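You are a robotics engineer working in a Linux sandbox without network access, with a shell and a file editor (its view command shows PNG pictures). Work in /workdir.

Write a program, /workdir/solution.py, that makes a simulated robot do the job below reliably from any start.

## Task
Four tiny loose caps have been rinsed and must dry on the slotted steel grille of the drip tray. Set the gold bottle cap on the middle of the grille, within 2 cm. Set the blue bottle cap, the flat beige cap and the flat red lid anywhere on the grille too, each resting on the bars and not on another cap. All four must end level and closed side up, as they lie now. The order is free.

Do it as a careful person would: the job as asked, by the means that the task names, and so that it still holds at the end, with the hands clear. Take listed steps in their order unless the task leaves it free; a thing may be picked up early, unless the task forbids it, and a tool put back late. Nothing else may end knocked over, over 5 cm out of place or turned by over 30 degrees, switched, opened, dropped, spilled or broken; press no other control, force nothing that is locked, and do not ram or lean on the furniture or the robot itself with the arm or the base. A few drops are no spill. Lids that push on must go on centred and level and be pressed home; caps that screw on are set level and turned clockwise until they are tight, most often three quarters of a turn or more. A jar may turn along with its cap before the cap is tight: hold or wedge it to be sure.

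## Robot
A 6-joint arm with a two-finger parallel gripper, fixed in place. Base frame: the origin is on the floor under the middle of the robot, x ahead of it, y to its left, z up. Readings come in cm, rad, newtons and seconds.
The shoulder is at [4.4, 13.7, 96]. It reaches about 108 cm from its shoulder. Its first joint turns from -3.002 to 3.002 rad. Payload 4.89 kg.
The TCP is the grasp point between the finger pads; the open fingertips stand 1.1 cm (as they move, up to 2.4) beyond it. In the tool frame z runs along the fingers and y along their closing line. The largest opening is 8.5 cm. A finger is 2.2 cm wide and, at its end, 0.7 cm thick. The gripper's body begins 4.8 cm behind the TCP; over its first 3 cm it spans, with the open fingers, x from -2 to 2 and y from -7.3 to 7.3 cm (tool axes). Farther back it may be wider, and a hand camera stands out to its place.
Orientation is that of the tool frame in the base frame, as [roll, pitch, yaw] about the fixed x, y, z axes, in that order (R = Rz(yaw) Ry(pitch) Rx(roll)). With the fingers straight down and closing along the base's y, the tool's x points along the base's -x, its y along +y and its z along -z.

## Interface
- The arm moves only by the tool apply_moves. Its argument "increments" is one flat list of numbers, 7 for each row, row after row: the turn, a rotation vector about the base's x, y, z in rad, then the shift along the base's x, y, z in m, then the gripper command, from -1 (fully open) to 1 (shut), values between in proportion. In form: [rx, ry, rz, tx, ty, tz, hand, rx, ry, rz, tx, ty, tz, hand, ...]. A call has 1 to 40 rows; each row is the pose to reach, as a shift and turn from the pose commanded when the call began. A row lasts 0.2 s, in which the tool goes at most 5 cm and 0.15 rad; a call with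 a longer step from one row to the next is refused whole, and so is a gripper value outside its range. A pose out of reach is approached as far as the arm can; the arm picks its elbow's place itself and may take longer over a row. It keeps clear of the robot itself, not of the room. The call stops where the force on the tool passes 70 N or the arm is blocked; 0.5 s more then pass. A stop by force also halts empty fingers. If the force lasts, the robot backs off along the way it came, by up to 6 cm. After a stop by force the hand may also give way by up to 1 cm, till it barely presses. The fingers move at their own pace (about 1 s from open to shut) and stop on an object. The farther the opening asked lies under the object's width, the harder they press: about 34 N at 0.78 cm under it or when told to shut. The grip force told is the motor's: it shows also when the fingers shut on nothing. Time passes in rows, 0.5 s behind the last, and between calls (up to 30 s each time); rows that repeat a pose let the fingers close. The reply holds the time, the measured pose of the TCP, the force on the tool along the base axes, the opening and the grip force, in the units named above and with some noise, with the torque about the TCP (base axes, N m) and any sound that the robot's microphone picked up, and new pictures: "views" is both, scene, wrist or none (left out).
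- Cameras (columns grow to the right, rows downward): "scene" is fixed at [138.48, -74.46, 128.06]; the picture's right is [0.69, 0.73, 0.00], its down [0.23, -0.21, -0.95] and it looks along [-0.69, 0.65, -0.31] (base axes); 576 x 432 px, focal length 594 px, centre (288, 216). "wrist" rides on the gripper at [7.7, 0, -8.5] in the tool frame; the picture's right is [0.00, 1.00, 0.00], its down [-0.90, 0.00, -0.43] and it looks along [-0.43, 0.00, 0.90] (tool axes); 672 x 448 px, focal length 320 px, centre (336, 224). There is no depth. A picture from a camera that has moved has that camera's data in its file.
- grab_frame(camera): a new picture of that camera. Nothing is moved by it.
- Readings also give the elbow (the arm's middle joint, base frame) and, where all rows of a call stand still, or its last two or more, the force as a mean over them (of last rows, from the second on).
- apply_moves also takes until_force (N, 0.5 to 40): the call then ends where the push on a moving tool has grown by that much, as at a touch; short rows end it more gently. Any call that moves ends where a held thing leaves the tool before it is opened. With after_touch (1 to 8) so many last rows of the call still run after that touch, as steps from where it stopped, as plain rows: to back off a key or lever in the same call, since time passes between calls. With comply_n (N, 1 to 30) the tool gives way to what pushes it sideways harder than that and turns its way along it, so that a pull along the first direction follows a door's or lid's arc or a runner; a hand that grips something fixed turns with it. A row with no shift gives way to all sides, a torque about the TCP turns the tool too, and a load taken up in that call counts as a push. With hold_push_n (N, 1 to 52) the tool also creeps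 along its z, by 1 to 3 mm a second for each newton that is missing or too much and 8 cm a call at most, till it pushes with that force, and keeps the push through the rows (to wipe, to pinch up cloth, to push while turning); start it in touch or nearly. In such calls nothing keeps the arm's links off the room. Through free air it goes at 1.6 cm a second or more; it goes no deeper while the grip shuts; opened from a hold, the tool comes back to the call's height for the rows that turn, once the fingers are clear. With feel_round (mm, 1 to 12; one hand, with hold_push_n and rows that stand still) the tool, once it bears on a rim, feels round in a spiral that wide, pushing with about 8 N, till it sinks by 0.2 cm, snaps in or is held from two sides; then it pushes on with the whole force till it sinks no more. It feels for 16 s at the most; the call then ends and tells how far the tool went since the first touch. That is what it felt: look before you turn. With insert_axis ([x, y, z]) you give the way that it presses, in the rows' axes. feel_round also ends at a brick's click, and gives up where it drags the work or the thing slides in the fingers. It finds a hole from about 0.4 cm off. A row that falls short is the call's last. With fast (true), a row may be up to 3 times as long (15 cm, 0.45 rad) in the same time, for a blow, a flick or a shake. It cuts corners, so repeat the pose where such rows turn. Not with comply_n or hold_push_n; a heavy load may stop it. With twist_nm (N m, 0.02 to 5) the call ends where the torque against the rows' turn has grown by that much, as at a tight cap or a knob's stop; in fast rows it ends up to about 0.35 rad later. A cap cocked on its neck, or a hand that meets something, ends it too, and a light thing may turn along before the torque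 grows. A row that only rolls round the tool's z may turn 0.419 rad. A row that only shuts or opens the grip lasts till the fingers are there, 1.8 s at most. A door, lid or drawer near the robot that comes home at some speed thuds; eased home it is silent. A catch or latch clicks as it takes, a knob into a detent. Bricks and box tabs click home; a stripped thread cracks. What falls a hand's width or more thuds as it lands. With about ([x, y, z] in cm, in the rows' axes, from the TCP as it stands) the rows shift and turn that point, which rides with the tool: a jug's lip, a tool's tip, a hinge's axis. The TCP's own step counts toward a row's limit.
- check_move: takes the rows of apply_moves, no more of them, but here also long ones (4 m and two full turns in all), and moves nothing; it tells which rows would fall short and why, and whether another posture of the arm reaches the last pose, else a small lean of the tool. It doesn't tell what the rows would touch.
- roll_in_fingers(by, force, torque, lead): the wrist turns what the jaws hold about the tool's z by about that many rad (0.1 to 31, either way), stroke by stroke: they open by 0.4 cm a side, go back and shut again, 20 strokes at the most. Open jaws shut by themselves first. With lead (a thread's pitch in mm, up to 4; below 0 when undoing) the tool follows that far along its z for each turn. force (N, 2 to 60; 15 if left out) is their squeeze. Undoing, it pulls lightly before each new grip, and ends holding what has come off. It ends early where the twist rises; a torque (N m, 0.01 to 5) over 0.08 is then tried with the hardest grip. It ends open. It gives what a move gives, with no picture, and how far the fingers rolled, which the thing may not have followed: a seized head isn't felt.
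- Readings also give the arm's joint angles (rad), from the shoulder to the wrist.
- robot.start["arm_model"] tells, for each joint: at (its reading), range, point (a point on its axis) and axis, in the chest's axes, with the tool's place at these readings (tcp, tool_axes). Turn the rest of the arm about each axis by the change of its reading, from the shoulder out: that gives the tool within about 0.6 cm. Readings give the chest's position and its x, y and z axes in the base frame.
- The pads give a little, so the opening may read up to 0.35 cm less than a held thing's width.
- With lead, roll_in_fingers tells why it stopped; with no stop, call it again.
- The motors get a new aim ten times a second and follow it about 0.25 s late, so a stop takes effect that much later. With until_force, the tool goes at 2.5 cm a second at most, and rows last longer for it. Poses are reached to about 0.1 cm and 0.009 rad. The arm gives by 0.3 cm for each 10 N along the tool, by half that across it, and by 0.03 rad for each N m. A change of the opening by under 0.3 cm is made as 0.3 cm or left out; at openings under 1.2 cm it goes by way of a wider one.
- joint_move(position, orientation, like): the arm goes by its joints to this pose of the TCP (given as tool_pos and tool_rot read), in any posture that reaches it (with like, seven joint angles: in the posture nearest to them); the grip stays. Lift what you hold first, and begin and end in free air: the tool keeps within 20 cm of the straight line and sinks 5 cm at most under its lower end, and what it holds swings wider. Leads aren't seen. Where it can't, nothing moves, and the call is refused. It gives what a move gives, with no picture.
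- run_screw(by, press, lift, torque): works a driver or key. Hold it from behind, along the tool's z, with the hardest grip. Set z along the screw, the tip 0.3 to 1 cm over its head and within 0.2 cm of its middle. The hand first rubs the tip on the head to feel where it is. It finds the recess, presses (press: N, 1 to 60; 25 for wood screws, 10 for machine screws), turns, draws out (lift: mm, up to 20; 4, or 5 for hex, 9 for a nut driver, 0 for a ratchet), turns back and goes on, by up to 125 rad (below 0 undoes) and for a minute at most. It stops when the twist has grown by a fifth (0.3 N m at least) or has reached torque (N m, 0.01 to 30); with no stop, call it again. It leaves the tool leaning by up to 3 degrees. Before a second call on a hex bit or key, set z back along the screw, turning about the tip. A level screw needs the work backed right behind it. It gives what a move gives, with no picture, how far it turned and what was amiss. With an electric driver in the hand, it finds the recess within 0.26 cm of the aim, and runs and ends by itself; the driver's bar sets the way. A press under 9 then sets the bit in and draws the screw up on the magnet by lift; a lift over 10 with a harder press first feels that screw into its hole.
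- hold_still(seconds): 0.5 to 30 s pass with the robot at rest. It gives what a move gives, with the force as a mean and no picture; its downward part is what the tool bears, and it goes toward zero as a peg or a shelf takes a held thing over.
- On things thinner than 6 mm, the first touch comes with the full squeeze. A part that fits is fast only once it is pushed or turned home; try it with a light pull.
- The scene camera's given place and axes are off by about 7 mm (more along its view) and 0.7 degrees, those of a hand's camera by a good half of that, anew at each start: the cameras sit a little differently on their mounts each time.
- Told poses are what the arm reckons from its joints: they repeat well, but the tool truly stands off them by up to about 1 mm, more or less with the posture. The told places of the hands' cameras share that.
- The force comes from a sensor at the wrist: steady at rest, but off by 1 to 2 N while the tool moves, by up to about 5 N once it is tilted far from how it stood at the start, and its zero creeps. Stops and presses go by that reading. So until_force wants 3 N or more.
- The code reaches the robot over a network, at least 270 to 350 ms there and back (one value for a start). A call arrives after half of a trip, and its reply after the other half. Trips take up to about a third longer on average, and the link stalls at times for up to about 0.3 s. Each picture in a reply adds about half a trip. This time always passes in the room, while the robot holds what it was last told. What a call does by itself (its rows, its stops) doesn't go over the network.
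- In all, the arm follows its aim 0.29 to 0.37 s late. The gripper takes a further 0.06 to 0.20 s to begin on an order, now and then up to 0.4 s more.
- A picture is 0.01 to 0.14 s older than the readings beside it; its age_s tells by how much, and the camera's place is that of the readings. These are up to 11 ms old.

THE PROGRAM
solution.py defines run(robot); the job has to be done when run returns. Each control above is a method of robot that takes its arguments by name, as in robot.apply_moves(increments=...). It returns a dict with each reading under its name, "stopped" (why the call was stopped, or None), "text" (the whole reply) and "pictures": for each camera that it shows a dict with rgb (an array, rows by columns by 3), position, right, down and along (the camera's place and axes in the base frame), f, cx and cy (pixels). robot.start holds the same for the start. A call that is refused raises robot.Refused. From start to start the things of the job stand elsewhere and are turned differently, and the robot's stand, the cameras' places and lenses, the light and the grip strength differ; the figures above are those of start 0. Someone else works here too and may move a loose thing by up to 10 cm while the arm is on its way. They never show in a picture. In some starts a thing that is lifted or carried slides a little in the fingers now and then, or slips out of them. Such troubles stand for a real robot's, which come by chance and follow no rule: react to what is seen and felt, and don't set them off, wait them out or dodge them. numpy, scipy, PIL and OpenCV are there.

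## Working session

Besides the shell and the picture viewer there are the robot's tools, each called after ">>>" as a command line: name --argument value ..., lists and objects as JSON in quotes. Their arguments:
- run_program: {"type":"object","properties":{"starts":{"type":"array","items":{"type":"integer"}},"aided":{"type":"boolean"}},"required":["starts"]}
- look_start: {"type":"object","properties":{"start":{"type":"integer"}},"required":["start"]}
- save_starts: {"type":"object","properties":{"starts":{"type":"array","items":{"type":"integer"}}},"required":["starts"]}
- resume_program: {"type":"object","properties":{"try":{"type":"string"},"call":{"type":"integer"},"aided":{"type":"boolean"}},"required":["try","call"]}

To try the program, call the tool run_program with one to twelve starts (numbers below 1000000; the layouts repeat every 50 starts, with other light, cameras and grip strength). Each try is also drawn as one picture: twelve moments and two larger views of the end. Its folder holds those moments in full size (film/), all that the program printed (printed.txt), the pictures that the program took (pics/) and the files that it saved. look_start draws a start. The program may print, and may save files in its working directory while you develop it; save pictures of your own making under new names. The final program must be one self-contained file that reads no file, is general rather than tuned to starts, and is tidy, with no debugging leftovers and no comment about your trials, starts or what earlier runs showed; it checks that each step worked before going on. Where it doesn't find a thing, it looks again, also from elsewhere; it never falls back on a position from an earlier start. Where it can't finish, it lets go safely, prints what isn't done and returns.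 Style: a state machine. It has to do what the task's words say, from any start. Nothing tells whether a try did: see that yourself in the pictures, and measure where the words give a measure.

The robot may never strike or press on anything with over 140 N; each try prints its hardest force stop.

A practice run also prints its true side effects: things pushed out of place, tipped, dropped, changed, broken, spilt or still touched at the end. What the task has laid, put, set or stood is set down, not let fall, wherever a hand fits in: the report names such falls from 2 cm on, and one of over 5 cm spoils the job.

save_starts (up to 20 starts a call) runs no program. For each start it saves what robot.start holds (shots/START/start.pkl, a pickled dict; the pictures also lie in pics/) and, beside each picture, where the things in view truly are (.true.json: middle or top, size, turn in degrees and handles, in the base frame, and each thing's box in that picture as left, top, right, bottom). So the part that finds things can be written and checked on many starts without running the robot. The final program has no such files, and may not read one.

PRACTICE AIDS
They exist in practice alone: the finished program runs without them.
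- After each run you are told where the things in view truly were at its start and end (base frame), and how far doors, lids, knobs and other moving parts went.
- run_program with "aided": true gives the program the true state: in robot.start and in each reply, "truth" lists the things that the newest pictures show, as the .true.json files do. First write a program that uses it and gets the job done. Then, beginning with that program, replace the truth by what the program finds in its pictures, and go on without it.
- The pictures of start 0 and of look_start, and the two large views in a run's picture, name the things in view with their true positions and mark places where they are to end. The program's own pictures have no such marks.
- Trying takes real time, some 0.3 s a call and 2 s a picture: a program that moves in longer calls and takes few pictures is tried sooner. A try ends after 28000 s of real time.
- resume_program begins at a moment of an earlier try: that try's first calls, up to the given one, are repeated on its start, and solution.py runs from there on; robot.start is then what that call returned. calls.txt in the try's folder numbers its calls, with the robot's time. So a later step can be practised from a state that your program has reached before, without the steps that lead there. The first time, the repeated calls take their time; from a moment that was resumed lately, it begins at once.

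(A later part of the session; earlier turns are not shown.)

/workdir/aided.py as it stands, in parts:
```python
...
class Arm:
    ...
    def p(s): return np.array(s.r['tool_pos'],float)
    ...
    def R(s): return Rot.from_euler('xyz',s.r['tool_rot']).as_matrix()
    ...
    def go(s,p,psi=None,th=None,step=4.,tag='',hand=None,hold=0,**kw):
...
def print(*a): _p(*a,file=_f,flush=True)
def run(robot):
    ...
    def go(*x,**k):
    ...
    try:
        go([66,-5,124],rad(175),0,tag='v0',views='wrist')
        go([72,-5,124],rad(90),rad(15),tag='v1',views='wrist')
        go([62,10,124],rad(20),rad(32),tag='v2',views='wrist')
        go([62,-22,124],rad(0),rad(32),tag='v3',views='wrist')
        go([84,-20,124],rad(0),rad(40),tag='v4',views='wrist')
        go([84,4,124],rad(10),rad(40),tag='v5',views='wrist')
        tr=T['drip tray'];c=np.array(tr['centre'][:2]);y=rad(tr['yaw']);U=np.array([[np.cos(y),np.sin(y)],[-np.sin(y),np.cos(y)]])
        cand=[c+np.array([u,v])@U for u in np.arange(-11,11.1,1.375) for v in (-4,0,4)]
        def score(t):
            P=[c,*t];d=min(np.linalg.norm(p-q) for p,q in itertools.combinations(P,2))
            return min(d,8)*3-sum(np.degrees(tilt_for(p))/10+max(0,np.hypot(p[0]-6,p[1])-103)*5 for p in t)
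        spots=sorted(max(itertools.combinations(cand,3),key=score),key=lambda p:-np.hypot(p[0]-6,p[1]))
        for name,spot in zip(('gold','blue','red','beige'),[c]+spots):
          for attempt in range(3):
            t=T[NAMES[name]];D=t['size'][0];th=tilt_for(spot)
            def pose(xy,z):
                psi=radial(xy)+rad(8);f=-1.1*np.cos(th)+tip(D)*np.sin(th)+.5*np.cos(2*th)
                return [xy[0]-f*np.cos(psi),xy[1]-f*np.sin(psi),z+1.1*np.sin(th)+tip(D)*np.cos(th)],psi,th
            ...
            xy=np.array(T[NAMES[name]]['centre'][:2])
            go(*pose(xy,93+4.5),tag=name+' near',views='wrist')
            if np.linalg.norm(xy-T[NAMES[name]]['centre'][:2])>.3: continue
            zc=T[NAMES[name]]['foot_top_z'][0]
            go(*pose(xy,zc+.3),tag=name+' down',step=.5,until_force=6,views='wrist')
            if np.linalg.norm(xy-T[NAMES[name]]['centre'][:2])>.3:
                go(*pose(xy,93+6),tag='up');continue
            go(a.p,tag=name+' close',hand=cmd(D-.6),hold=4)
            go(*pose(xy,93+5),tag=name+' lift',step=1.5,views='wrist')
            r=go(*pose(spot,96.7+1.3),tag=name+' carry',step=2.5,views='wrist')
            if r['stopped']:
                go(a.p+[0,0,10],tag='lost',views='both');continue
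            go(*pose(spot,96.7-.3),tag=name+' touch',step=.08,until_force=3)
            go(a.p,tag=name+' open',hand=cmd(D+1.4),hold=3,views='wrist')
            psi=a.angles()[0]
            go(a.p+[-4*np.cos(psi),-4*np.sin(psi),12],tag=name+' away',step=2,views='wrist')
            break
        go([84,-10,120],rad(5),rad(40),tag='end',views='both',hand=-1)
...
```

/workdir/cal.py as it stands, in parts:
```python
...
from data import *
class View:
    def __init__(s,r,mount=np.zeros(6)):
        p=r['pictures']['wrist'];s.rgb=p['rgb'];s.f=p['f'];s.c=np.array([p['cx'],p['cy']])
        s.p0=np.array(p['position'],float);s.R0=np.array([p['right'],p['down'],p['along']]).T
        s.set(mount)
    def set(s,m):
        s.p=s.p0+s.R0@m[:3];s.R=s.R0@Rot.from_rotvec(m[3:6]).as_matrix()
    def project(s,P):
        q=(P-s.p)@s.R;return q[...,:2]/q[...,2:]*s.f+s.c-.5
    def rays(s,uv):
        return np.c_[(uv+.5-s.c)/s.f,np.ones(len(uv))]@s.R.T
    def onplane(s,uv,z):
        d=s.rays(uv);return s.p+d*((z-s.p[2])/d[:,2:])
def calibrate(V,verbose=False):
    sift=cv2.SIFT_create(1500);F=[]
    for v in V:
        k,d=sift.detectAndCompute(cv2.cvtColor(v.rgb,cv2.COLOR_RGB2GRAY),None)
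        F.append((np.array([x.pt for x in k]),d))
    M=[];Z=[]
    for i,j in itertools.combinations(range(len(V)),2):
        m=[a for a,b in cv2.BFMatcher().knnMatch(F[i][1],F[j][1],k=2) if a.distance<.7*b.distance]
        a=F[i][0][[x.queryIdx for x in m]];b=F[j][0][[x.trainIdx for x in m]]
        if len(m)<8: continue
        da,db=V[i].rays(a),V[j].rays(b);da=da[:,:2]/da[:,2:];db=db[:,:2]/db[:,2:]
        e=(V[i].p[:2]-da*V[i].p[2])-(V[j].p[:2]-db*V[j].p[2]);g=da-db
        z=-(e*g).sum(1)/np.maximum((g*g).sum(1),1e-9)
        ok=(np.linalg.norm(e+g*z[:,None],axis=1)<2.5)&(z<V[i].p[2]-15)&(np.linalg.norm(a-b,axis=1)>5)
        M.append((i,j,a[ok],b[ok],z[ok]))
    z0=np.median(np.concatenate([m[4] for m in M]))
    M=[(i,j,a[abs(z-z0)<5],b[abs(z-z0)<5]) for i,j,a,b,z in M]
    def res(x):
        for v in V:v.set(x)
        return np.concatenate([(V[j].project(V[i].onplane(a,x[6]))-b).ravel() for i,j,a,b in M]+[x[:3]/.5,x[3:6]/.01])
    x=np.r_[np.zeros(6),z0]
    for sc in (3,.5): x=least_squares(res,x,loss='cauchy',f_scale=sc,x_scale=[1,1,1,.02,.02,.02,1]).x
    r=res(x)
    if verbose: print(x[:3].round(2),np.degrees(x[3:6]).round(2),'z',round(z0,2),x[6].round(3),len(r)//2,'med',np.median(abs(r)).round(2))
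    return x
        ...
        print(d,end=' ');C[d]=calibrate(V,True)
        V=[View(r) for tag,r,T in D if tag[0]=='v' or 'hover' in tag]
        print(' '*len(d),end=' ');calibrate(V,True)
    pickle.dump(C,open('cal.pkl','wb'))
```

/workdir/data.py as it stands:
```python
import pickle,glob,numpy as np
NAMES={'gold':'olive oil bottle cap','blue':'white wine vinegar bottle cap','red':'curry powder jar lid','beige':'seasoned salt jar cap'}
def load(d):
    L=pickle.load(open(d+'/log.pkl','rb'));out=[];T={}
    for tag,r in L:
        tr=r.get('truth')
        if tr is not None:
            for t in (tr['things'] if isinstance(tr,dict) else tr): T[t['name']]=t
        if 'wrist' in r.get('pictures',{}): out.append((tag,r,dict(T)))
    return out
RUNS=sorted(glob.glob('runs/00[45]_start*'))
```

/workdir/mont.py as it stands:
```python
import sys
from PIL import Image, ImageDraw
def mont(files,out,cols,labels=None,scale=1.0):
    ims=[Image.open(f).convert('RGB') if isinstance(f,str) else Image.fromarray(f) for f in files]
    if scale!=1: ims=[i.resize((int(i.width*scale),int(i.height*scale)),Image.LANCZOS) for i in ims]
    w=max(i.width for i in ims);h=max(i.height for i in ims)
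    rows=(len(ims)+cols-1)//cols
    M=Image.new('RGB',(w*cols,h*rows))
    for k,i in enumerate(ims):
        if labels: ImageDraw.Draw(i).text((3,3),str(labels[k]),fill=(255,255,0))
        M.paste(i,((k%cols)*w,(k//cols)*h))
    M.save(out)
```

```bash
cd /workdir; python - <<'E'
import re
s=open('cal.py').read()
s=s.replace("mount=np.zeros(6)","mount=np.zeros(10)")
s=s.replace("s.R=s.R0@Rot.from_rotvec(m[3:6]).as_matrix()","s.R=s.R0@Rot.from_rotvec(m[3:6]).as_matrix();s.F=s.f*(1+m[6]);s.k=m[7];s.C=s.c-.5+m[8:10]")
s=s.replace("q=(P-s.p)@s.R;return q[...,:2]/q[...,2:]*s.f+s.c-.5","q=(P-s.p)@s.R;n=q[...,:2]/q[...,2:];return n*(1+s.k*(n*n).sum(-1,keepdims=True))*s.F+s.C")
s=s.replace("        return np.c_[(uv+.5-s.c)/s.f,np.ones(len(uv))]@s.R.T","        d=(uv-s.C)/s.F;n=d\n        for _ in range(4): n=d/(1+s.k*(n*n).sum(-1,keepdims=True))\n        return np.c_[n,np.ones(len(uv))]@s.R.T")
s=s.replace("x[6]))-b","x[10]))-b").replace("x[3:6]/.01]","x[3:6]/.01,x[6:8]/.05,x[8:10]/PP]").replace("np.r_[np.zeros(6),z0]","np.r_[np.zeros(10),z0]").replace(".02,.02,.02,1]",".02,.02,.02,.02,.02,3,3,1]").replace("x[6].round(3)","x[6:10].round(4),x[10].round(3)")
s=s.replace("class View","PP=3\nclass View")
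open('cal.py','w').write(s)
E
python cal.py
```

```text
runs/004_start0 [-0.01 -0.28 -0.02] [0.26 0.14 0.07] z 93.42 [ 1.600e-03 -5.000e-04  6.271e-01 -7.678e-01] 92.961 4633 med 0.17
                [ 0.01 -0.19  0.1 ] [0.26 0.15 0.09] z 93.15 [-1.300e-03 -4.000e-04  7.610e-01 -1.024e-01] 92.964 11591 med 0.18
runs/004_start17 [ 0.66 -0.08  1.25] [-0.29  0.17 -0.44] z 93.75 [-1.5900e-02 -5.0000e-04  1.1368e+00  2.3906e+00] 93.001 4964 med 0.39
                 [ 0.52 -0.28  0.59] [-0.12  0.13 -0.36] z 93.73 [-0.0026 -0.0004 -0.0627 -0.2419] 93.115 12188 med 0.47
runs/004_start20 [0.08 0.56 0.11] [ 0.35  0.11 -0.31] z 92.69 [-4.500e-03 -2.000e-04  3.204e-01  4.195e-01] 92.895 4653 med 0.12
                 [ 0.08  0.53 -0.1 ] [ 0.38  0.11 -0.29] z 92.69 [ 0.000e+00 -2.000e-04  3.219e-01 -1.040e-01] 92.927 12106 med 0.19
runs/005_start1 [-0.02 -0.   -0.3 ] [ 0.44 -0.39 -0.3 ] z 92.23 [-6.300e-03 -3.000e-04  5.770e-02 -5.512e-01] 92.822 3992 med 0.19
                [ 0.04  0.06 -0.4 ] [ 0.45 -0.39 -0.29] z 92.33 [-3.300e-03 -5.000e-04  5.219e-01 -1.671e-01] 92.792 10003 med 0.24
runs/005_start10 [0.1  0.41 0.55] [-0.06  0.09 -0.28] z 93.15 [-1.8000e-03  1.0000e-03 -5.5490e-01  1.0923e+00] 92.757 3852 med 0.33
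                 [0.22 0.28 0.76] [ 0.08  0.05 -0.21] z 93.23 [-0.0069 -0.      0.1562 -0.756 ] 92.818 9182 med 0.38
runs/005_start11 [0.37 0.03 0.06] [ 0.07 -0.11 -0.27] z 93.16 [2.900e-03 2.000e-04 3.102e-01 8.790e-02] 92.924 4457 med 0.12
                 [0.28 0.04 0.14] [ 0.07 -0.1  -0.24] z 93.13 [ 6.000e-04  3.000e-04 -3.088e-01  1.349e-01] 92.945 10183 med 0.15
runs/005_start12 [ 0.44 -0.06  0.26] [ 0.03 -0.11  0.05] z 93.44 [ 1.900e-03  4.000e-04  4.089e-01 -1.802e-01] 93.046 4881 med 0.12
                 [ 0.47 -0.04  0.38] [ 0.03 -0.11  0.06] z 93.39 [1.00e-04 6.00e-04 5.72e-01 5.27e-02] 92.976 12558 med 0.17
runs/005_start2 [-0.18 -0.12  1.05] [-0.19  0.03 -0.13] z 94.17 [-9.000e-04 -1.000e-04 -9.600e-02  7.127e-01] 93.048 4676 med 0.14
                [-0.12 -0.22  1.06] [-0.19  0.04 -0.12] z 94.09 [ 0.     -0.      0.4686 -0.0005] 92.992 15469 med 0.23
runs/005_start3 [ 0.27 -0.17 -0.27] [-0.13 -0.07  0.08] z 92.55 [ 0.0007 -0.0012  0.486   0.4337] 92.73 4427 med 0.36
                [ 0.31 -0.26 -0.19] [ 0.   -0.11  0.18] z 92.53 [-1.8000e-03 -6.0000e-04  5.8350e-01 -1.0009e+00] 92.71 11167 med 0.5
runs/005_start4 [-0.28  0.38  0.  ] [-0.35 -0.23 -0.31] z 92.51 [-2.400e-03 -4.000e-04  8.456e-01  7.044e-01] 92.798 4285 med 0.15
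                [-0.35  0.26 -0.09] [-0.32 -0.23 -0.29] z 92.51 [-1.400e-03 -4.000e-04  4.146e-01 -4.285e-01] 92.851 10250 med 0.19
runs/005_start5 [-0.24 -0.26 -0.27] [ 0.34 -0.33 -0.22] z 92.6 [ 0.000e+00 -5.000e-04  6.335e-01 -9.930e-02] 92.82 4092 med 0.23
                [-0.27 -0.25 -0.32] [ 0.39 -0.34 -0.18] z 92.63 [-0.000e+00 -3.000e-04  4.928e-01 -3.213e-01] 92.867 8578 med 0.22
runs/005_start6 [ 0.14  0.05 -0.05] [-0.26  0.13  0.13] z 93.12 [ 0.0029 -0.0003  0.1164  0.1508] 93.055 4522 med 0.13
                [0.18 0.11 0.11] [-0.25  0.14  0.14] z 93.1 [-1.300e-03 -4.000e-04  4.348e-01  6.152e-01] 93.072 10042 med 0.17
runs/005_start7 [ 0.07 -0.16  0.4 ] [-0.35  0.15 -0.37] z 93.28 [-2.700e-03 -6.000e-04  2.094e-01  8.858e-01] 92.923 4044 med 0.15
                [ 0.12 -0.28  0.3 ] [-0.34  0.15 -0.35] z 93.26 [-1.000e-04 -2.000e-04  5.497e-01 -5.390e-02] 92.887 9060 med 0.19
runs/005_start8 [-0.05 -0.21 -0.03] [-0.3   0.21  0.  ] z 93.05 [ 3.000e-03 -1.000e-04  4.910e-02  2.053e-01] 92.902 4330 med 0.11
                [ 0.   -0.24  0.11] [-0.31  0.22  0.02] z 93.07 [-1.300e-03 -1.000e-04  6.134e-01  6.200e-03] 92.941 9557 med 0.15
runs/005_start9 [0.29 0.21 0.26] [-0.17 -0.22  0.  ] z 93.02 [-4.000e-04  6.000e-04  3.090e-01  7.539e-01] 92.923 4136 med 0.13
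                [0.3  0.21 0.3 ] [-0.17 -0.21  0.01] z 93.08 [-2.300e-03  6.000e-04  3.783e-01  6.342e-01] 92.977 9925 med 0.17
```

```bash
cd /workdir; python - <<'E'
s=open('aided.py').read()
s=s.replace("for v in (-4,0,4)]","for v in (-4,0,4)]\n        cand=[p for p in cand if np.hypot(p[0]-6,p[1])<np.hypot(c[0]-6,c[1])+3]")
s=s.replace("""            go(*pose(xy,93+5),tag=name+' lift',step=1.5,views='wrist')
""","""            def inside(p): q=abs(U@(p-c));return q[0]<15.5+6 and q[1]<8.3+6
            line=[xy+(spot-xy)*u for u in np.linspace(0,1,40)]
            edge=line[max(0,[inside(p) for p in line].index(True)-1)]
            r=go(*pose(xy,zc+1.8),tag=name+' lift',step=.8,views='wrist')
            if not r['stopped']: r=go(*pose(edge,zc+1.8),tag=name+' low',step=2,views='wrist')
            if not r['stopped']: r=go(*pose(edge,98),tag=name+' climb',step=1)
            if r['stopped']:
                go(a.p+[0,0,10],tag='lost',views='both');continue
""")
open('solution.py','w').write(s);open('aided.py','w').write(s)
E
```

```text
(no output)
```

>>> run_program --starts '[13,14,15,16,18,19,21,22,23,24,25,26]' --aided true

```text
start 13: the program ran to its end; ended at 125 s after 51 calls; force stops 0; side effects: none; picture: runs/006_start13/film.png
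truly, at the start (base frame, cm): olive oil bottle cap middle [66.0, 12.0, 94.1], turned -90.0 degrees; drip tray middle [94.5, -18.9, 94.8], turned -27.0 degrees; seasoned salt jar cap middle [66.0, -27.0, 93.6], turned -90.0 degrees; white wine vinegar bottle cap middle [66.0, -14.0, 94.0], turned -90.0 degrees; curry powder jar lid middle [66.0, -1.0, 93.7], turned -90.0 degrees
truly, at the end (base frame, cm): olive oil bottle cap middle [94.5, -18.9, 97.8], turned -113.0 degrees; drip tray middle [94.5, -18.9, 94.8], turned -27.0 degrees; seasoned salt jar cap middle [84.6, -13.9, 97.3], turned -76.0 degrees; white wine vinegar bottle cap middle [91.3, -12.8, 97.7], turned -85.0 degrees; curry powder jar lid middle [87.8, -19.9, 97.4], turned -103.0 degrees; curry powder jar middle [83.4, 23.1, 98.5], turned -126.0 degrees; ramekin middle [92.0, -40.0, 95.3], turned -90.0 degrees

start 14: the program ran to its end; ended at 129 s after 51 calls; force stops 0; side effects: none; picture: runs/006_start14/film.png
truly, at the start (base frame, cm): olive oil bottle cap middle [71.0, 7.0, 94.1], turned -90.0 degrees; drip tray middle [102.3, -8.6, 94.8], turned -127.0 degrees; seasoned salt jar cap middle [71.0, -32.0, 93.6], turned -90.0 degrees; white wine vinegar bottle cap middle [71.0, -19.0, 94.0], turned -90.0 degrees; curry powder jar lid middle [71.0, -6.0, 93.7], turned -90.0 degrees
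truly, at the end (base frame, cm): olive oil bottle cap middle [102.4, -8.6, 97.8], turned -101.0 degrees; drip tray middle [102.3, -8.6, 94.8], turned -127.0 degrees; seasoned salt jar cap middle [94.9, -11.7, 97.3], turned -71.0 degrees; white wine vinegar bottle cap middle [103.3, -0.7, 97.7], turned -74.0 degrees; curry powder jar lid middle [98.9, -19.9, 97.4], turned -98.0 degrees; seasoned salt jar middle [81.7, 21.0, 96.5], turned -77.0 degrees; stone ground mustard bottle cap middle [107.7, 21.0, 108.6], turned -92.0 degrees; curry powder jar middle [101.1, 21.0, 98.5], turned 80.0 degrees; stone ground mustard bottle middle [107.7, 21.0, 101.1], turned -92.0 degrees
truly, parts that move: grinder head turns from 0 (shut) to 360 (open) degrees: -0 at the start, -0 to -0 on the way, -0 at the end

start 15: the program ran to its end; ended at 129 s after 51 calls; force stops 0; side effects: none; picture: runs/006_start15/film.png
truly, at the start (base frame, cm): olive oil bottle cap middle [71.0, 12.0, 94.1], turned -90.0 degrees; drip tray middle [103.4, -13.6, 94.8], turned -20.0 degrees; seasoned salt jar cap middle [71.0, -27.0, 93.6], turned -90.0 degrees; white wine vinegar bottle cap middle [71.0, -14.0, 94.0], turned -90.0 degrees; curry powder jar lid middle [71.0, -1.0, 93.7], turned -90.0 degrees
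truly, at the end (base frame, cm): olive oil bottle cap middle [103.4, -13.6, 97.8], turned -108.0 degrees; drip tray middle [103.4, -13.6, 94.8], turned -20.0 degrees; seasoned salt jar cap middle [93.0, -9.9, 97.3], turned -74.0 degrees; white wine vinegar bottle cap middle [99.6, -8.0, 97.7], turned -74.0 degrees; curry powder jar lid middle [96.9, -15.5, 97.4], turned -99.0 degrees; ramekin middle [97.0, -40.0, 95.3], turned -90.0 degrees; stone ground mustard bottle cap middle [107.7, 26.0, 108.6], turned -92.0 degrees

start 16: the program ran to its end; ended at 123 s after 51 calls; force stops 0; side effects: none; picture: runs/006_start16/film.png
truly, at the start (base frame, cm): olive oil bottle cap middle [66.0, 7.0, 94.1], turned -90.0 degrees; drip tray middle [96.2, -18.6, 94.8], turned 165.0 degrees; seasoned salt jar cap middle [66.0, -32.0, 93.6], turned -90.0 degrees; white wine vinegar bottle cap middle [66.0, -19.0, 94.0], turned -90.0 degrees; curry powder jar lid middle [66.0, -6.0, 93.7], turned -90.0 degrees; seasoned salt jar middle [79.4, 12.6, 96.5], turned 46.0 degrees
truly, at the end (base frame, cm): olive oil bottle cap middle [96.1, -18.5, 97.8], turned -108.0 degrees; drip tray middle [96.2, -18.6, 94.8], turned 165.0 degrees; seasoned salt jar cap middle [85.6, -15.8, 97.3], turned -73.0 degrees; white wine vinegar bottle cap middle [91.9, -13.4, 97.7], turned -81.0 degrees; curry powder jar lid middle [89.9, -21.0, 97.4], turned -99.0 degrees; curry powder jar middle [92.7, 4.6, 98.5], turned -3.0 degrees; seasoned salt jar middle [79.4, 12.6, 96.5], turned 46.0 degrees; stone ground mustard bottle cap middle [102.7, 21.0, 108.6], turned -92.0 degrees; stone ground mustard bottle middle [102.7, 21.0, 101.1], turned -92.0 degrees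; turmeric jar lid middle [113.8, 17.9, 104.2], turned -122.0 degrees; ramekin middle [92.0, -45.0, 95.3], turned -90.0 degrees

start 18: the program ran to its end; ended at 129 s after 51 calls; force stops 0; side effects: none; picture: runs/006_start18/film.png
truly, at the start (base frame, cm): olive oil bottle cap middle [71.0, 17.0, 94.1], turned -90.0 degrees; drip tray middle [97.5, -5.7, 94.8], turned -87.0 degrees; seasoned salt jar cap middle [71.0, -22.0, 93.6], turned -90.0 degrees; white wine vinegar bottle cap middle [71.0, -9.0, 94.0], turned -90.0 degrees; curry powder jar lid middle [71.0, 4.0, 93.7], turned -90.0 degrees
truly, at the end (base frame, cm): olive oil bottle cap middle [97.4, -5.7, 97.8], turned -108.0 degrees; drip tray middle [97.5, -5.7, 94.8], turned -87.0 degrees; seasoned salt jar cap middle [93.2, -0.4, 97.3], turned -71.0 degrees; white wine vinegar bottle cap middle [96.9, 5.3, 97.7], turned -79.0 degrees; curry powder jar lid middle [93.7, -11.4, 97.4], turned -102.0 degrees; ramekin middle [97.0, -35.0, 95.3], turned -90.0 degrees
truly, parts that move: kitchen scale tare button slides from 0 (shut) to 2 (open) mm: -0 at the start, -0 to -0 on the way, -0 at the end

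start 19: the program ran to its end; ended at 130 s after 51 calls; force stops 0; side effects: none; picture: runs/006_start19/film.png
truly, at the start (base frame, cm): olive oil bottle cap middle [66.0, 12.0, 94.1], turned -90.0 degrees; drip tray middle [84.8, -2.6, 94.8], turned 102.0 degrees; seasoned salt jar cap middle [66.0, -27.0, 93.6], turned -90.0 degrees; white wine vinegar bottle cap middle [66.0, -14.0, 94.0], turned -90.0 degrees; curry powder jar lid middle [66.0, -1.0, 93.7], turned -90.0 degrees
truly, at the end (base frame, cm): olive oil bottle cap middle [84.8, -2.6, 97.8], turned -103.0 degrees; drip tray middle [84.8, -2.6, 94.8], turned 102.0 degrees; seasoned salt jar cap middle [79.1, 4.6, 97.3], turned -63.0 degrees; white wine vinegar bottle cap middle [87.1, 6.3, 97.7], turned -72.0 degrees; curry powder jar lid middle [83.1, -14.2, 97.4], turned -100.0 degrees; curry powder jar middle [112.5, 3.6, 98.5], turned 28.0 degrees; ramekin middle [92.0, -40.0, 95.3], turned -90.0 degrees

start 21: the program ran to its end; ended at 135 s after 51 calls; force stops 0; side effects: drip tray was pushed out of place; picture: runs/006_start21/film.png
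truly, at the start (base frame, cm): olive oil bottle cap middle [66.0, 7.0, 94.1], turned -90.0 degrees; drip tray middle [102.9, -12.8, 94.8], turned 52.0 degrees; seasoned salt jar cap middle [66.0, -32.0, 93.6], turned -90.0 degrees; white wine vinegar bottle cap middle [66.0, -19.0, 94.0], turned -90.0 degrees; curry powder jar lid middle [66.0, -6.0, 93.7], turned -90.0 degrees
truly, at the end (base frame, cm): olive oil bottle cap middle [102.3, -12.8, 94.1], turned -101.0 degrees; drip tray middle [111.4, -17.7, 94.8], turned 53.0 degrees; seasoned salt jar cap middle [93.1, -18.6, 93.6], turned -77.0 degrees; white wine vinegar bottle cap middle [104.5, -10.0, 94.0], turned 56.0 degrees; curry powder jar lid middle [99.2, -23.9, 97.4], turned -99.0 degrees; stone ground mustard bottle cap middle [102.7, 21.0, 108.6], turned -92.0 degrees; stone ground mustard bottle middle [102.7, 21.0, 101.1], turned -92.0 degrees; curry powder jar middle [115.1, 9.1, 98.5], turned 124.0 degrees; turmeric jar lid middle [113.8, 17.9, 104.2], turned -122.0 degrees; ramekin middle [92.0, -45.0, 95.3], turned -90.0 degrees
truly, parts that move: kitchen scale tare button slides from 0 (shut) to 2 (open) mm: -0 at the start, -0 to -0 on the way, -0 at the end; towel drawer slides from 0 (shut) to 380 (open) mm: 0 at the start, 0 to 0 on the way, 0 at the end

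start 22: the program ran to its end; ended at 135 s after 51 calls; force stops 0; side effects: none; picture: runs/006_start22/film.png
truly, at the start (base frame, cm): olive oil bottle cap middle [71.0, 12.0, 94.1], turned -90.0 degrees; drip tray middle [104.8, -4.9, 94.8], turned 2.0 degrees; seasoned salt jar cap middle [71.0, -27.0, 93.6], turned -90.0 degrees; white wine vinegar bottle cap middle [71.0, -14.0, 94.0], turned -90.0 degrees; curry powder jar lid middle [71.0, -1.0, 93.7], turned -90.0 degrees
truly, at the end (base frame, cm): olive oil bottle cap middle [104.9, -4.8, 97.8], turned -103.0 degrees; drip tray middle [104.8, -4.9, 94.8], turned 2.0 degrees; seasoned salt jar cap middle [93.9, -5.2, 97.3], turned -72.0 degrees; white wine vinegar bottle cap middle [99.4, -9.1, 97.7], turned -84.0 degrees; curry powder jar lid middle [99.1, -1.0, 97.4], turned -90.0 degrees; ramekin middle [97.0, -40.0, 95.3], turned -90.0 degrees; stone ground mustard bottle cap middle [107.7, 26.0, 108.6], turned -92.0 degrees

start 23: the program ran to its end; ended at 132 s after 51 calls; force stops 0; side effects: none; picture: runs/006_start23/film.png
truly, at the start (base frame, cm): olive oil bottle cap middle [66.0, 12.0, 94.1], turned -90.0 degrees; drip tray middle [100.6, -17.7, 94.8], turned 8.0 degrees; seasoned salt jar cap middle [66.0, -27.0, 93.6], turned -90.0 degrees; white wine vinegar bottle cap middle [66.0, -14.0, 94.0], turned -90.0 degrees; curry powder jar lid middle [66.0, -1.0, 93.7], turned -90.0 degrees
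truly, at the end (base frame, cm): olive oil bottle cap middle [100.6, -17.7, 97.8], turned -112.0 degrees; drip tray middle [100.6, -17.7, 94.8], turned 8.0 degrees; seasoned salt jar cap middle [89.7, -19.3, 97.3], turned -79.0 degrees; white wine vinegar bottle cap middle [95.7, -22.5, 97.7], turned -81.0 degrees; curry powder jar lid middle [94.6, -14.5, 97.4], turned -99.0 degrees; seasoned salt jar middle [99.1, 9.6, 96.5], turned 76.0 degrees; ramekin middle [92.0, -40.0, 95.3], turned -90.0 degrees; curry powder jar middle [109.6, 11.7, 98.5], turned -4.0 degrees; stone ground mustard bottle cap middle [102.7, 26.0, 108.6], turned -92.0 degrees

start 24: the program ran to its end; ended at 132 s after 51 calls; force stops 0; side effects: none; picture: runs/006_start24/film.png
truly, at the start (base frame, cm): olive oil bottle cap middle [71.0, 17.0, 94.1], turned -90.0 degrees; drip tray middle [108.5, -5.2, 94.8], turned 41.0 degrees; seasoned salt jar cap middle [71.0, -22.0, 93.6], turned -90.0 degrees; white wine vinegar bottle cap middle [71.0, -9.0, 94.0], turned -90.0 degrees; curry powder jar lid middle [71.0, 4.0, 93.7], turned -90.0 degrees; seasoned salt jar middle [81.0, 37.7, 96.5], turned -77.0 degrees; curry powder jar middle [94.1, 32.5, 98.5], turned 108.0 degrees
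truly, at the end (base frame, cm): olive oil bottle cap middle [108.6, -5.2, 97.8], turned -108.0 degrees; drip tray middle [108.5, -5.2, 94.8], turned 41.0 degrees; seasoned salt jar cap middle [100.2, -12.5, 97.3], turned -79.0 degrees; white wine vinegar bottle cap middle [107.0, -11.9, 97.7], turned -89.0 degrees; curry powder jar lid middle [101.7, -5.8, 97.4], turned -98.0 degrees; ramekin middle [97.0, -35.0, 95.3], turned -90.0 degrees
truly, parts that move: kitchen scale tare button slides from 0 (shut) to 2 (open) mm: -0 at the start, -0 to -0 on the way, -0 at the end

start 25: the program ran to its end; ended at 133 s after 51 calls; force stops 0; side effects: none; picture: runs/006_start25/film.png
truly, at the start (base frame, cm): olive oil bottle cap middle [66.0, 7.0, 94.1], turned -90.0 degrees; drip tray middle [101.3, -19.5, 94.8], turned 144.0 degrees; seasoned salt jar cap middle [66.0, -32.0, 93.6], turned -90.0 degrees; white wine vinegar bottle cap middle [66.0, -19.0, 94.0], turned -90.0 degrees; curry powder jar lid middle [66.0, -6.0, 93.7], turned -90.0 degrees; seasoned salt jar middle [83.9, 25.3, 96.5], turned -21.0 degrees
truly, at the end (base frame, cm): olive oil bottle cap middle [101.3, -19.6, 97.8], turned -108.0 degrees; drip tray middle [101.3, -19.5, 94.8], turned 144.0 degrees; seasoned salt jar cap middle [92.3, -13.1, 97.3], turned -78.0 degrees; white wine vinegar bottle cap middle [99.2, -13.1, 97.7], turned -80.0 degrees; curry powder jar lid middle [94.5, -19.6, 97.4], turned -97.0 degrees; curry powder jar middle [105.8, 2.3, 98.5], turned -92.0 degrees; stone ground mustard bottle cap middle [102.7, 21.0, 108.6], turned -92.0 degrees; stone ground mustard bottle middle [102.7, 21.0, 101.1], turned -92.0 degrees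; seasoned salt jar middle [83.9, 25.3, 96.5], turned -21.0 degrees; turmeric jar lid middle [113.8, 17.9, 104.2], turned -122.0 degrees; ramekin middle [92.0, -45.0, 95.3], turned -90.0 degrees

start 26: the program ran to its end; ended at 131 s after 51 calls; force stops 0; side effects: none; picture: runs/006_start26/film.png
truly, at the start (base frame, cm): olive oil bottle cap middle [66.0, 7.0, 94.1], turned -90.0 degrees; drip tray middle [91.8, -17.1, 94.8], turned -51.0 degrees; seasoned salt jar cap middle [66.0, -32.0, 93.6], turned -90.0 degrees; white wine vinegar bottle cap middle [66.0, -19.0, 94.0], turned -90.0 degrees; curry powder jar lid middle [66.0, -6.0, 93.7], turned -90.0 degrees
truly, at the end (base frame, cm): olive oil bottle cap middle [91.9, -17.1, 97.8], turned -108.0 degrees; drip tray middle [91.8, -17.1, 94.8], turned -51.0 degrees; seasoned salt jar cap middle [81.8, -11.1, 97.3], turned -71.0 degrees; white wine vinegar bottle cap middle [92.1, -23.9, 97.7], turned -88.0 degrees; curry powder jar lid middle [88.0, -6.1, 97.4], turned -89.0 degrees; stone ground mustard bottle cap middle [102.7, 21.0, 108.6], turned -92.0 degrees; stone ground mustard bottle middle [102.7, 21.0, 101.1], turned -92.0 degrees; turmeric jar lid middle [113.8, 17.9, 104.2], turned -122.0 degrees; ramekin middle [92.0, -45.0, 95.3], turned -90.0 degrees
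truly, parts that move: grinder head turns from 0 (shut) to 360 (open) degrees: -0 at the start, -0 to -0 on the way, -0 at the end
```

```bash
cd /workdir; cut -c1-170 runs/006_start21/trace.txt | head -42; grep -c lost runs/006*/trace.txt | tr '\n' ' '; grep -H "MOVED drip" runs/00*/trace.txt
```

```text
v0 1.8 [65.96, -4.97, 124.0] [1.751e+02 1.000e-01] F [-0.1, 0.4, 0.2] w 8.51 0.1  []
v1 5.4 [72.04, -5.01, 124.03] [89.9 14.7] F [-0.8, -0.1, 0.3] w 8.51 0.1  []
v2 8.6 [61.95, 10.0, 123.99] [19.8 32.3] F [1.1, 0.4, -0.5] w 8.51 0.0  []
v3 11.5 [62.03, -22.06, 123.92] [ 0.5 32. ] F [1.2, 0.6, -0.4] w 8.51 0.1  []
v4 13.9 [84.02, -19.94, 124.06] [ 0.1 39.7] F [0.8, 0.6, -0.7] w 8.51 0.0  []
v5 16.3 [84.02, 4.05, 124.05] [ 9.7 40.5] F [0.7, 0.5, -0.5] w 8.51 0.0  []
gold hover 19.1 [62.53, 6.83, 107.49] [15.1 26.8] F [1.3, 0.8, 0.5] w 5.72 0.0  []
gold near 20.8 [65.73, 6.97, 100.06] [14.7 26.5] F [0.9, 0.6, 0.4] w 5.72 0.0  []
gold down 23.7 [65.66, 6.85, 95.93] [14.6 27.1] F [0.8, 1.0, 0.4] w 5.72 0.0  []
gold close 26.4 [65.65, 6.86, 95.93] [14.7 27. ] F [1.2, 0.8, 0.4] w 3.28 18.6  []
gold lift 28.4 [65.63, 6.89, 97.37] [14.6 26.6] F [1.1, 0.9, -0.4] w 3.17 17.1  []
gold low 32.4 [89.33, -5.67, 97.36] [ 4.3 26.8] F [0.7, 1.0, 0.1] w 3.24 18.6  []
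   MOVED olive oil bottle cap [65.8, 6.9, 94.1] [89.5, -5.7, 94.2] 0
gold climb 34.4 [89.23, -5.74, 100.56] [ 3.8 26.8] F [1.3, 1.0, 0.3] w 3.24 18.6  []
gold carry 36.7 [102.55, -12.77, 100.56] [ 0.4 27.2] F [-0.8, 1.2, 0.1] w 3.24 18.3  []
   MOVED olive oil bottle cap [89.5, -5.7, 94.2] [102.7, -12.8, 97.4] 4
   MOVED drip tray [102.9, -12.8, 94.8] [111.4, -17.7, 94.8] 0
gold touch 41.9 [102.55, -12.8, 99.0] [ 0.5 26.6] F [0.9, 0.8, 0.4] w 3.24 18.8  []
gold open 43.6 [102.55, -12.8, 99.0] [ 0.5 26.6] F [1.0, 0.5, 0.4] w 4.72 0.1  []
   MOVED olive oil bottle cap [102.7, -12.8, 97.4] [102.3, -12.6, 94.1] 0
gold away 46.2 [98.49, -12.86, 110.98] [ 0.5 26.6] F [1.0, 0.4, -0.6] w 4.72 0.1  []
blue hover 49.5 [62.67, -18.93, 107.54] [-10.4  28.1] F [1.4, 0.8, -0.1] w 5.72 0.1  []
blue near 51.3 [65.65, -18.9, 100.18] [-9.4 27.6] F [0.7, 0.7, 0.3] w 5.72 0.1  []
blue down 54.2 [65.56, -18.95, 95.84] [-9.4 27.6] F [0.9, 0.4, 0.2] w 5.72 0.1  []
blue close 57.0 [65.56, -18.94, 95.83] [-9.9 27.6] F [0.9, 0.6, 0.1] w 3.2 17.9  []
blue lift 58.3 [65.65, -18.89, 97.36] [-9.4 27.6] F [0.9, 0.6, -0.7] w 3.2 18.7  []
   MOVED white wine vinegar bottle cap [66.0, -19.0, 94.0] [66.1, -19.0, 95.5] 0
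blue low 61.7 [85.09, -11.8, 97.34] [-0.5 27.8] F [0.3, 0.6, -0.7] w 3.2 18.0  []
   MOVED white wine vinegar bottle cap [66.1, -19.0, 95.5] [85.5, -11.8, 95.5] 0
blue climb 63.6 [85.07, -11.81, 100.57] [-0.5 27.8] F [1.0, 0.9, -0.5] w 3.2 18.5  []
blue carry 66.2 [103.59, -4.99, 100.59] [ 5.3 27.9] F [1.0, 0.9, -0.4] w 3.2 18.2  []
   MOVED white wine vinegar bottle cap [85.5, -11.8, 95.5] [104.0, -4.9, 98.7] 0
blue touch 71.6 [103.65, -4.91, 98.99] [ 5.3 28. ] F [0.6, 0.7, -0.2] w 3.2 18.2  []
blue open 73.3 [103.64, -4.92, 99.01] [ 5.3 27.7] F [0.8, 0.6, 0.6] w 4.72 0.3  []
   MOVED white wine vinegar bottle cap [104.0, -4.9, 98.7] [104.3, -7.2, 94.9] 63
blue away 75.9 [99.7, -5.29, 110.98] [ 5.4 27.7] F [1.0, 0.7, -0.2] w 4.72 0.0  []
   MOVED white wine vinegar bottle cap [104.3, -7.2, 94.9] [104.5, -10.0, 94.0] 180
red hover 79.1 [62.61, -5.98, 107.38] [ 1.9 24.7] F [0.8, 0.7, -0.1] w 6.91 0.2  []
red near 80.8 [65.85, -5.98, 99.91] [ 2.4 23.7] F [0.9, 0.5, 0.5] w 6.91 0.1  []
red down 83.8 [65.85, -6.08, 95.85] [ 1.9 23.8] F [0.8, 0.7, 0.2] w 6.91 0.0  []
red close 86.5 [65.85, -6.08, 95.87] [ 1.9 23.8] F [0.6, 0.8, 0.1] w 4.48 18.4  []
red lift 87.9 [65.76, -5.98, 97.22] [ 2.5 24.1] F [0.8, 0.8, -0.6] w 4.48 18.1  []
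runs/006_start13/trace.txt:0 runs/006_start14/trace.txt:0 runs/006_start15/trace.txt:0 runs/006_start16/trace.txt:0 runs/006_start18/trace.txt:0 runs/006_start19/trace.txt:0 runs/006_start21/trace.txt:0 runs/006_start22/trace.txt:0 runs/006_start23/trace.txt:0 runs/006_start24/trace.txt:0 runs/006_start25/trace.txt:0 runs/006_start26/trace.txt:0 runs/006_start21/trace.txt:   MOVED drip tray [102.9, -12.8, 94.8] [111.4, -17.7, 94.8] 0
```

View /workdir/runs/006_start21/film.png

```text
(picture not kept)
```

View /workdir/runs/006_start22/film.png

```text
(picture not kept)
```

```bash
cd /workdir; python - <<'E'
s=open('cal.py').read()
s=s.replace("x[6:8]/.05,x[8:10]/PP]","x[6:8]/.00001,x[8:10]/.001]").replace("s.c-.5+m","s.c-.25+m")
s=s.replace("""        V=[View(r) for tag,r,T in D if tag[0]=='v' or 'hover' in tag]
        print(' '*len(d),end=' ');calibrate(V,True)
""","")
open('cal.py','w').write(s)
E
sed -i "s/00\[45\]/00[456]/" data.py; python cal.py >/dev/null
cat > crops.py <<'E'
from cal import *
from mont import mont
C=pickle.load(open('cal.pkl','rb'))
import sys
name=sys.argv[1]
ims=[];lab=[]
for d in RUNS:
    for tag,r,T in load(d):
        if tag in('v0','v1','v2','v3',name+' hover',name+' near',name+' down',name+' lift',name+' away','end') and NAMES[name] in T:
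            v=View(r,C[d]);t=T[NAMES[name]];c=np.array(t['centre']);uv=v.project(c);s=3.3*320/((c-v.p)@v.R[:,2])
            M=np.array([[48/s,0,48-uv[0]*48/s],[0,48/s,48-uv[1]*48/s]])
            ims.append(cv2.warpAffine(v.rgb,M,(96,96)));lab.append(d[-2:]+tag[-4:])
mont(ims[:280],'v/a.png',20,lab)
E
python crops.py gold
```

```text
(no output)
```

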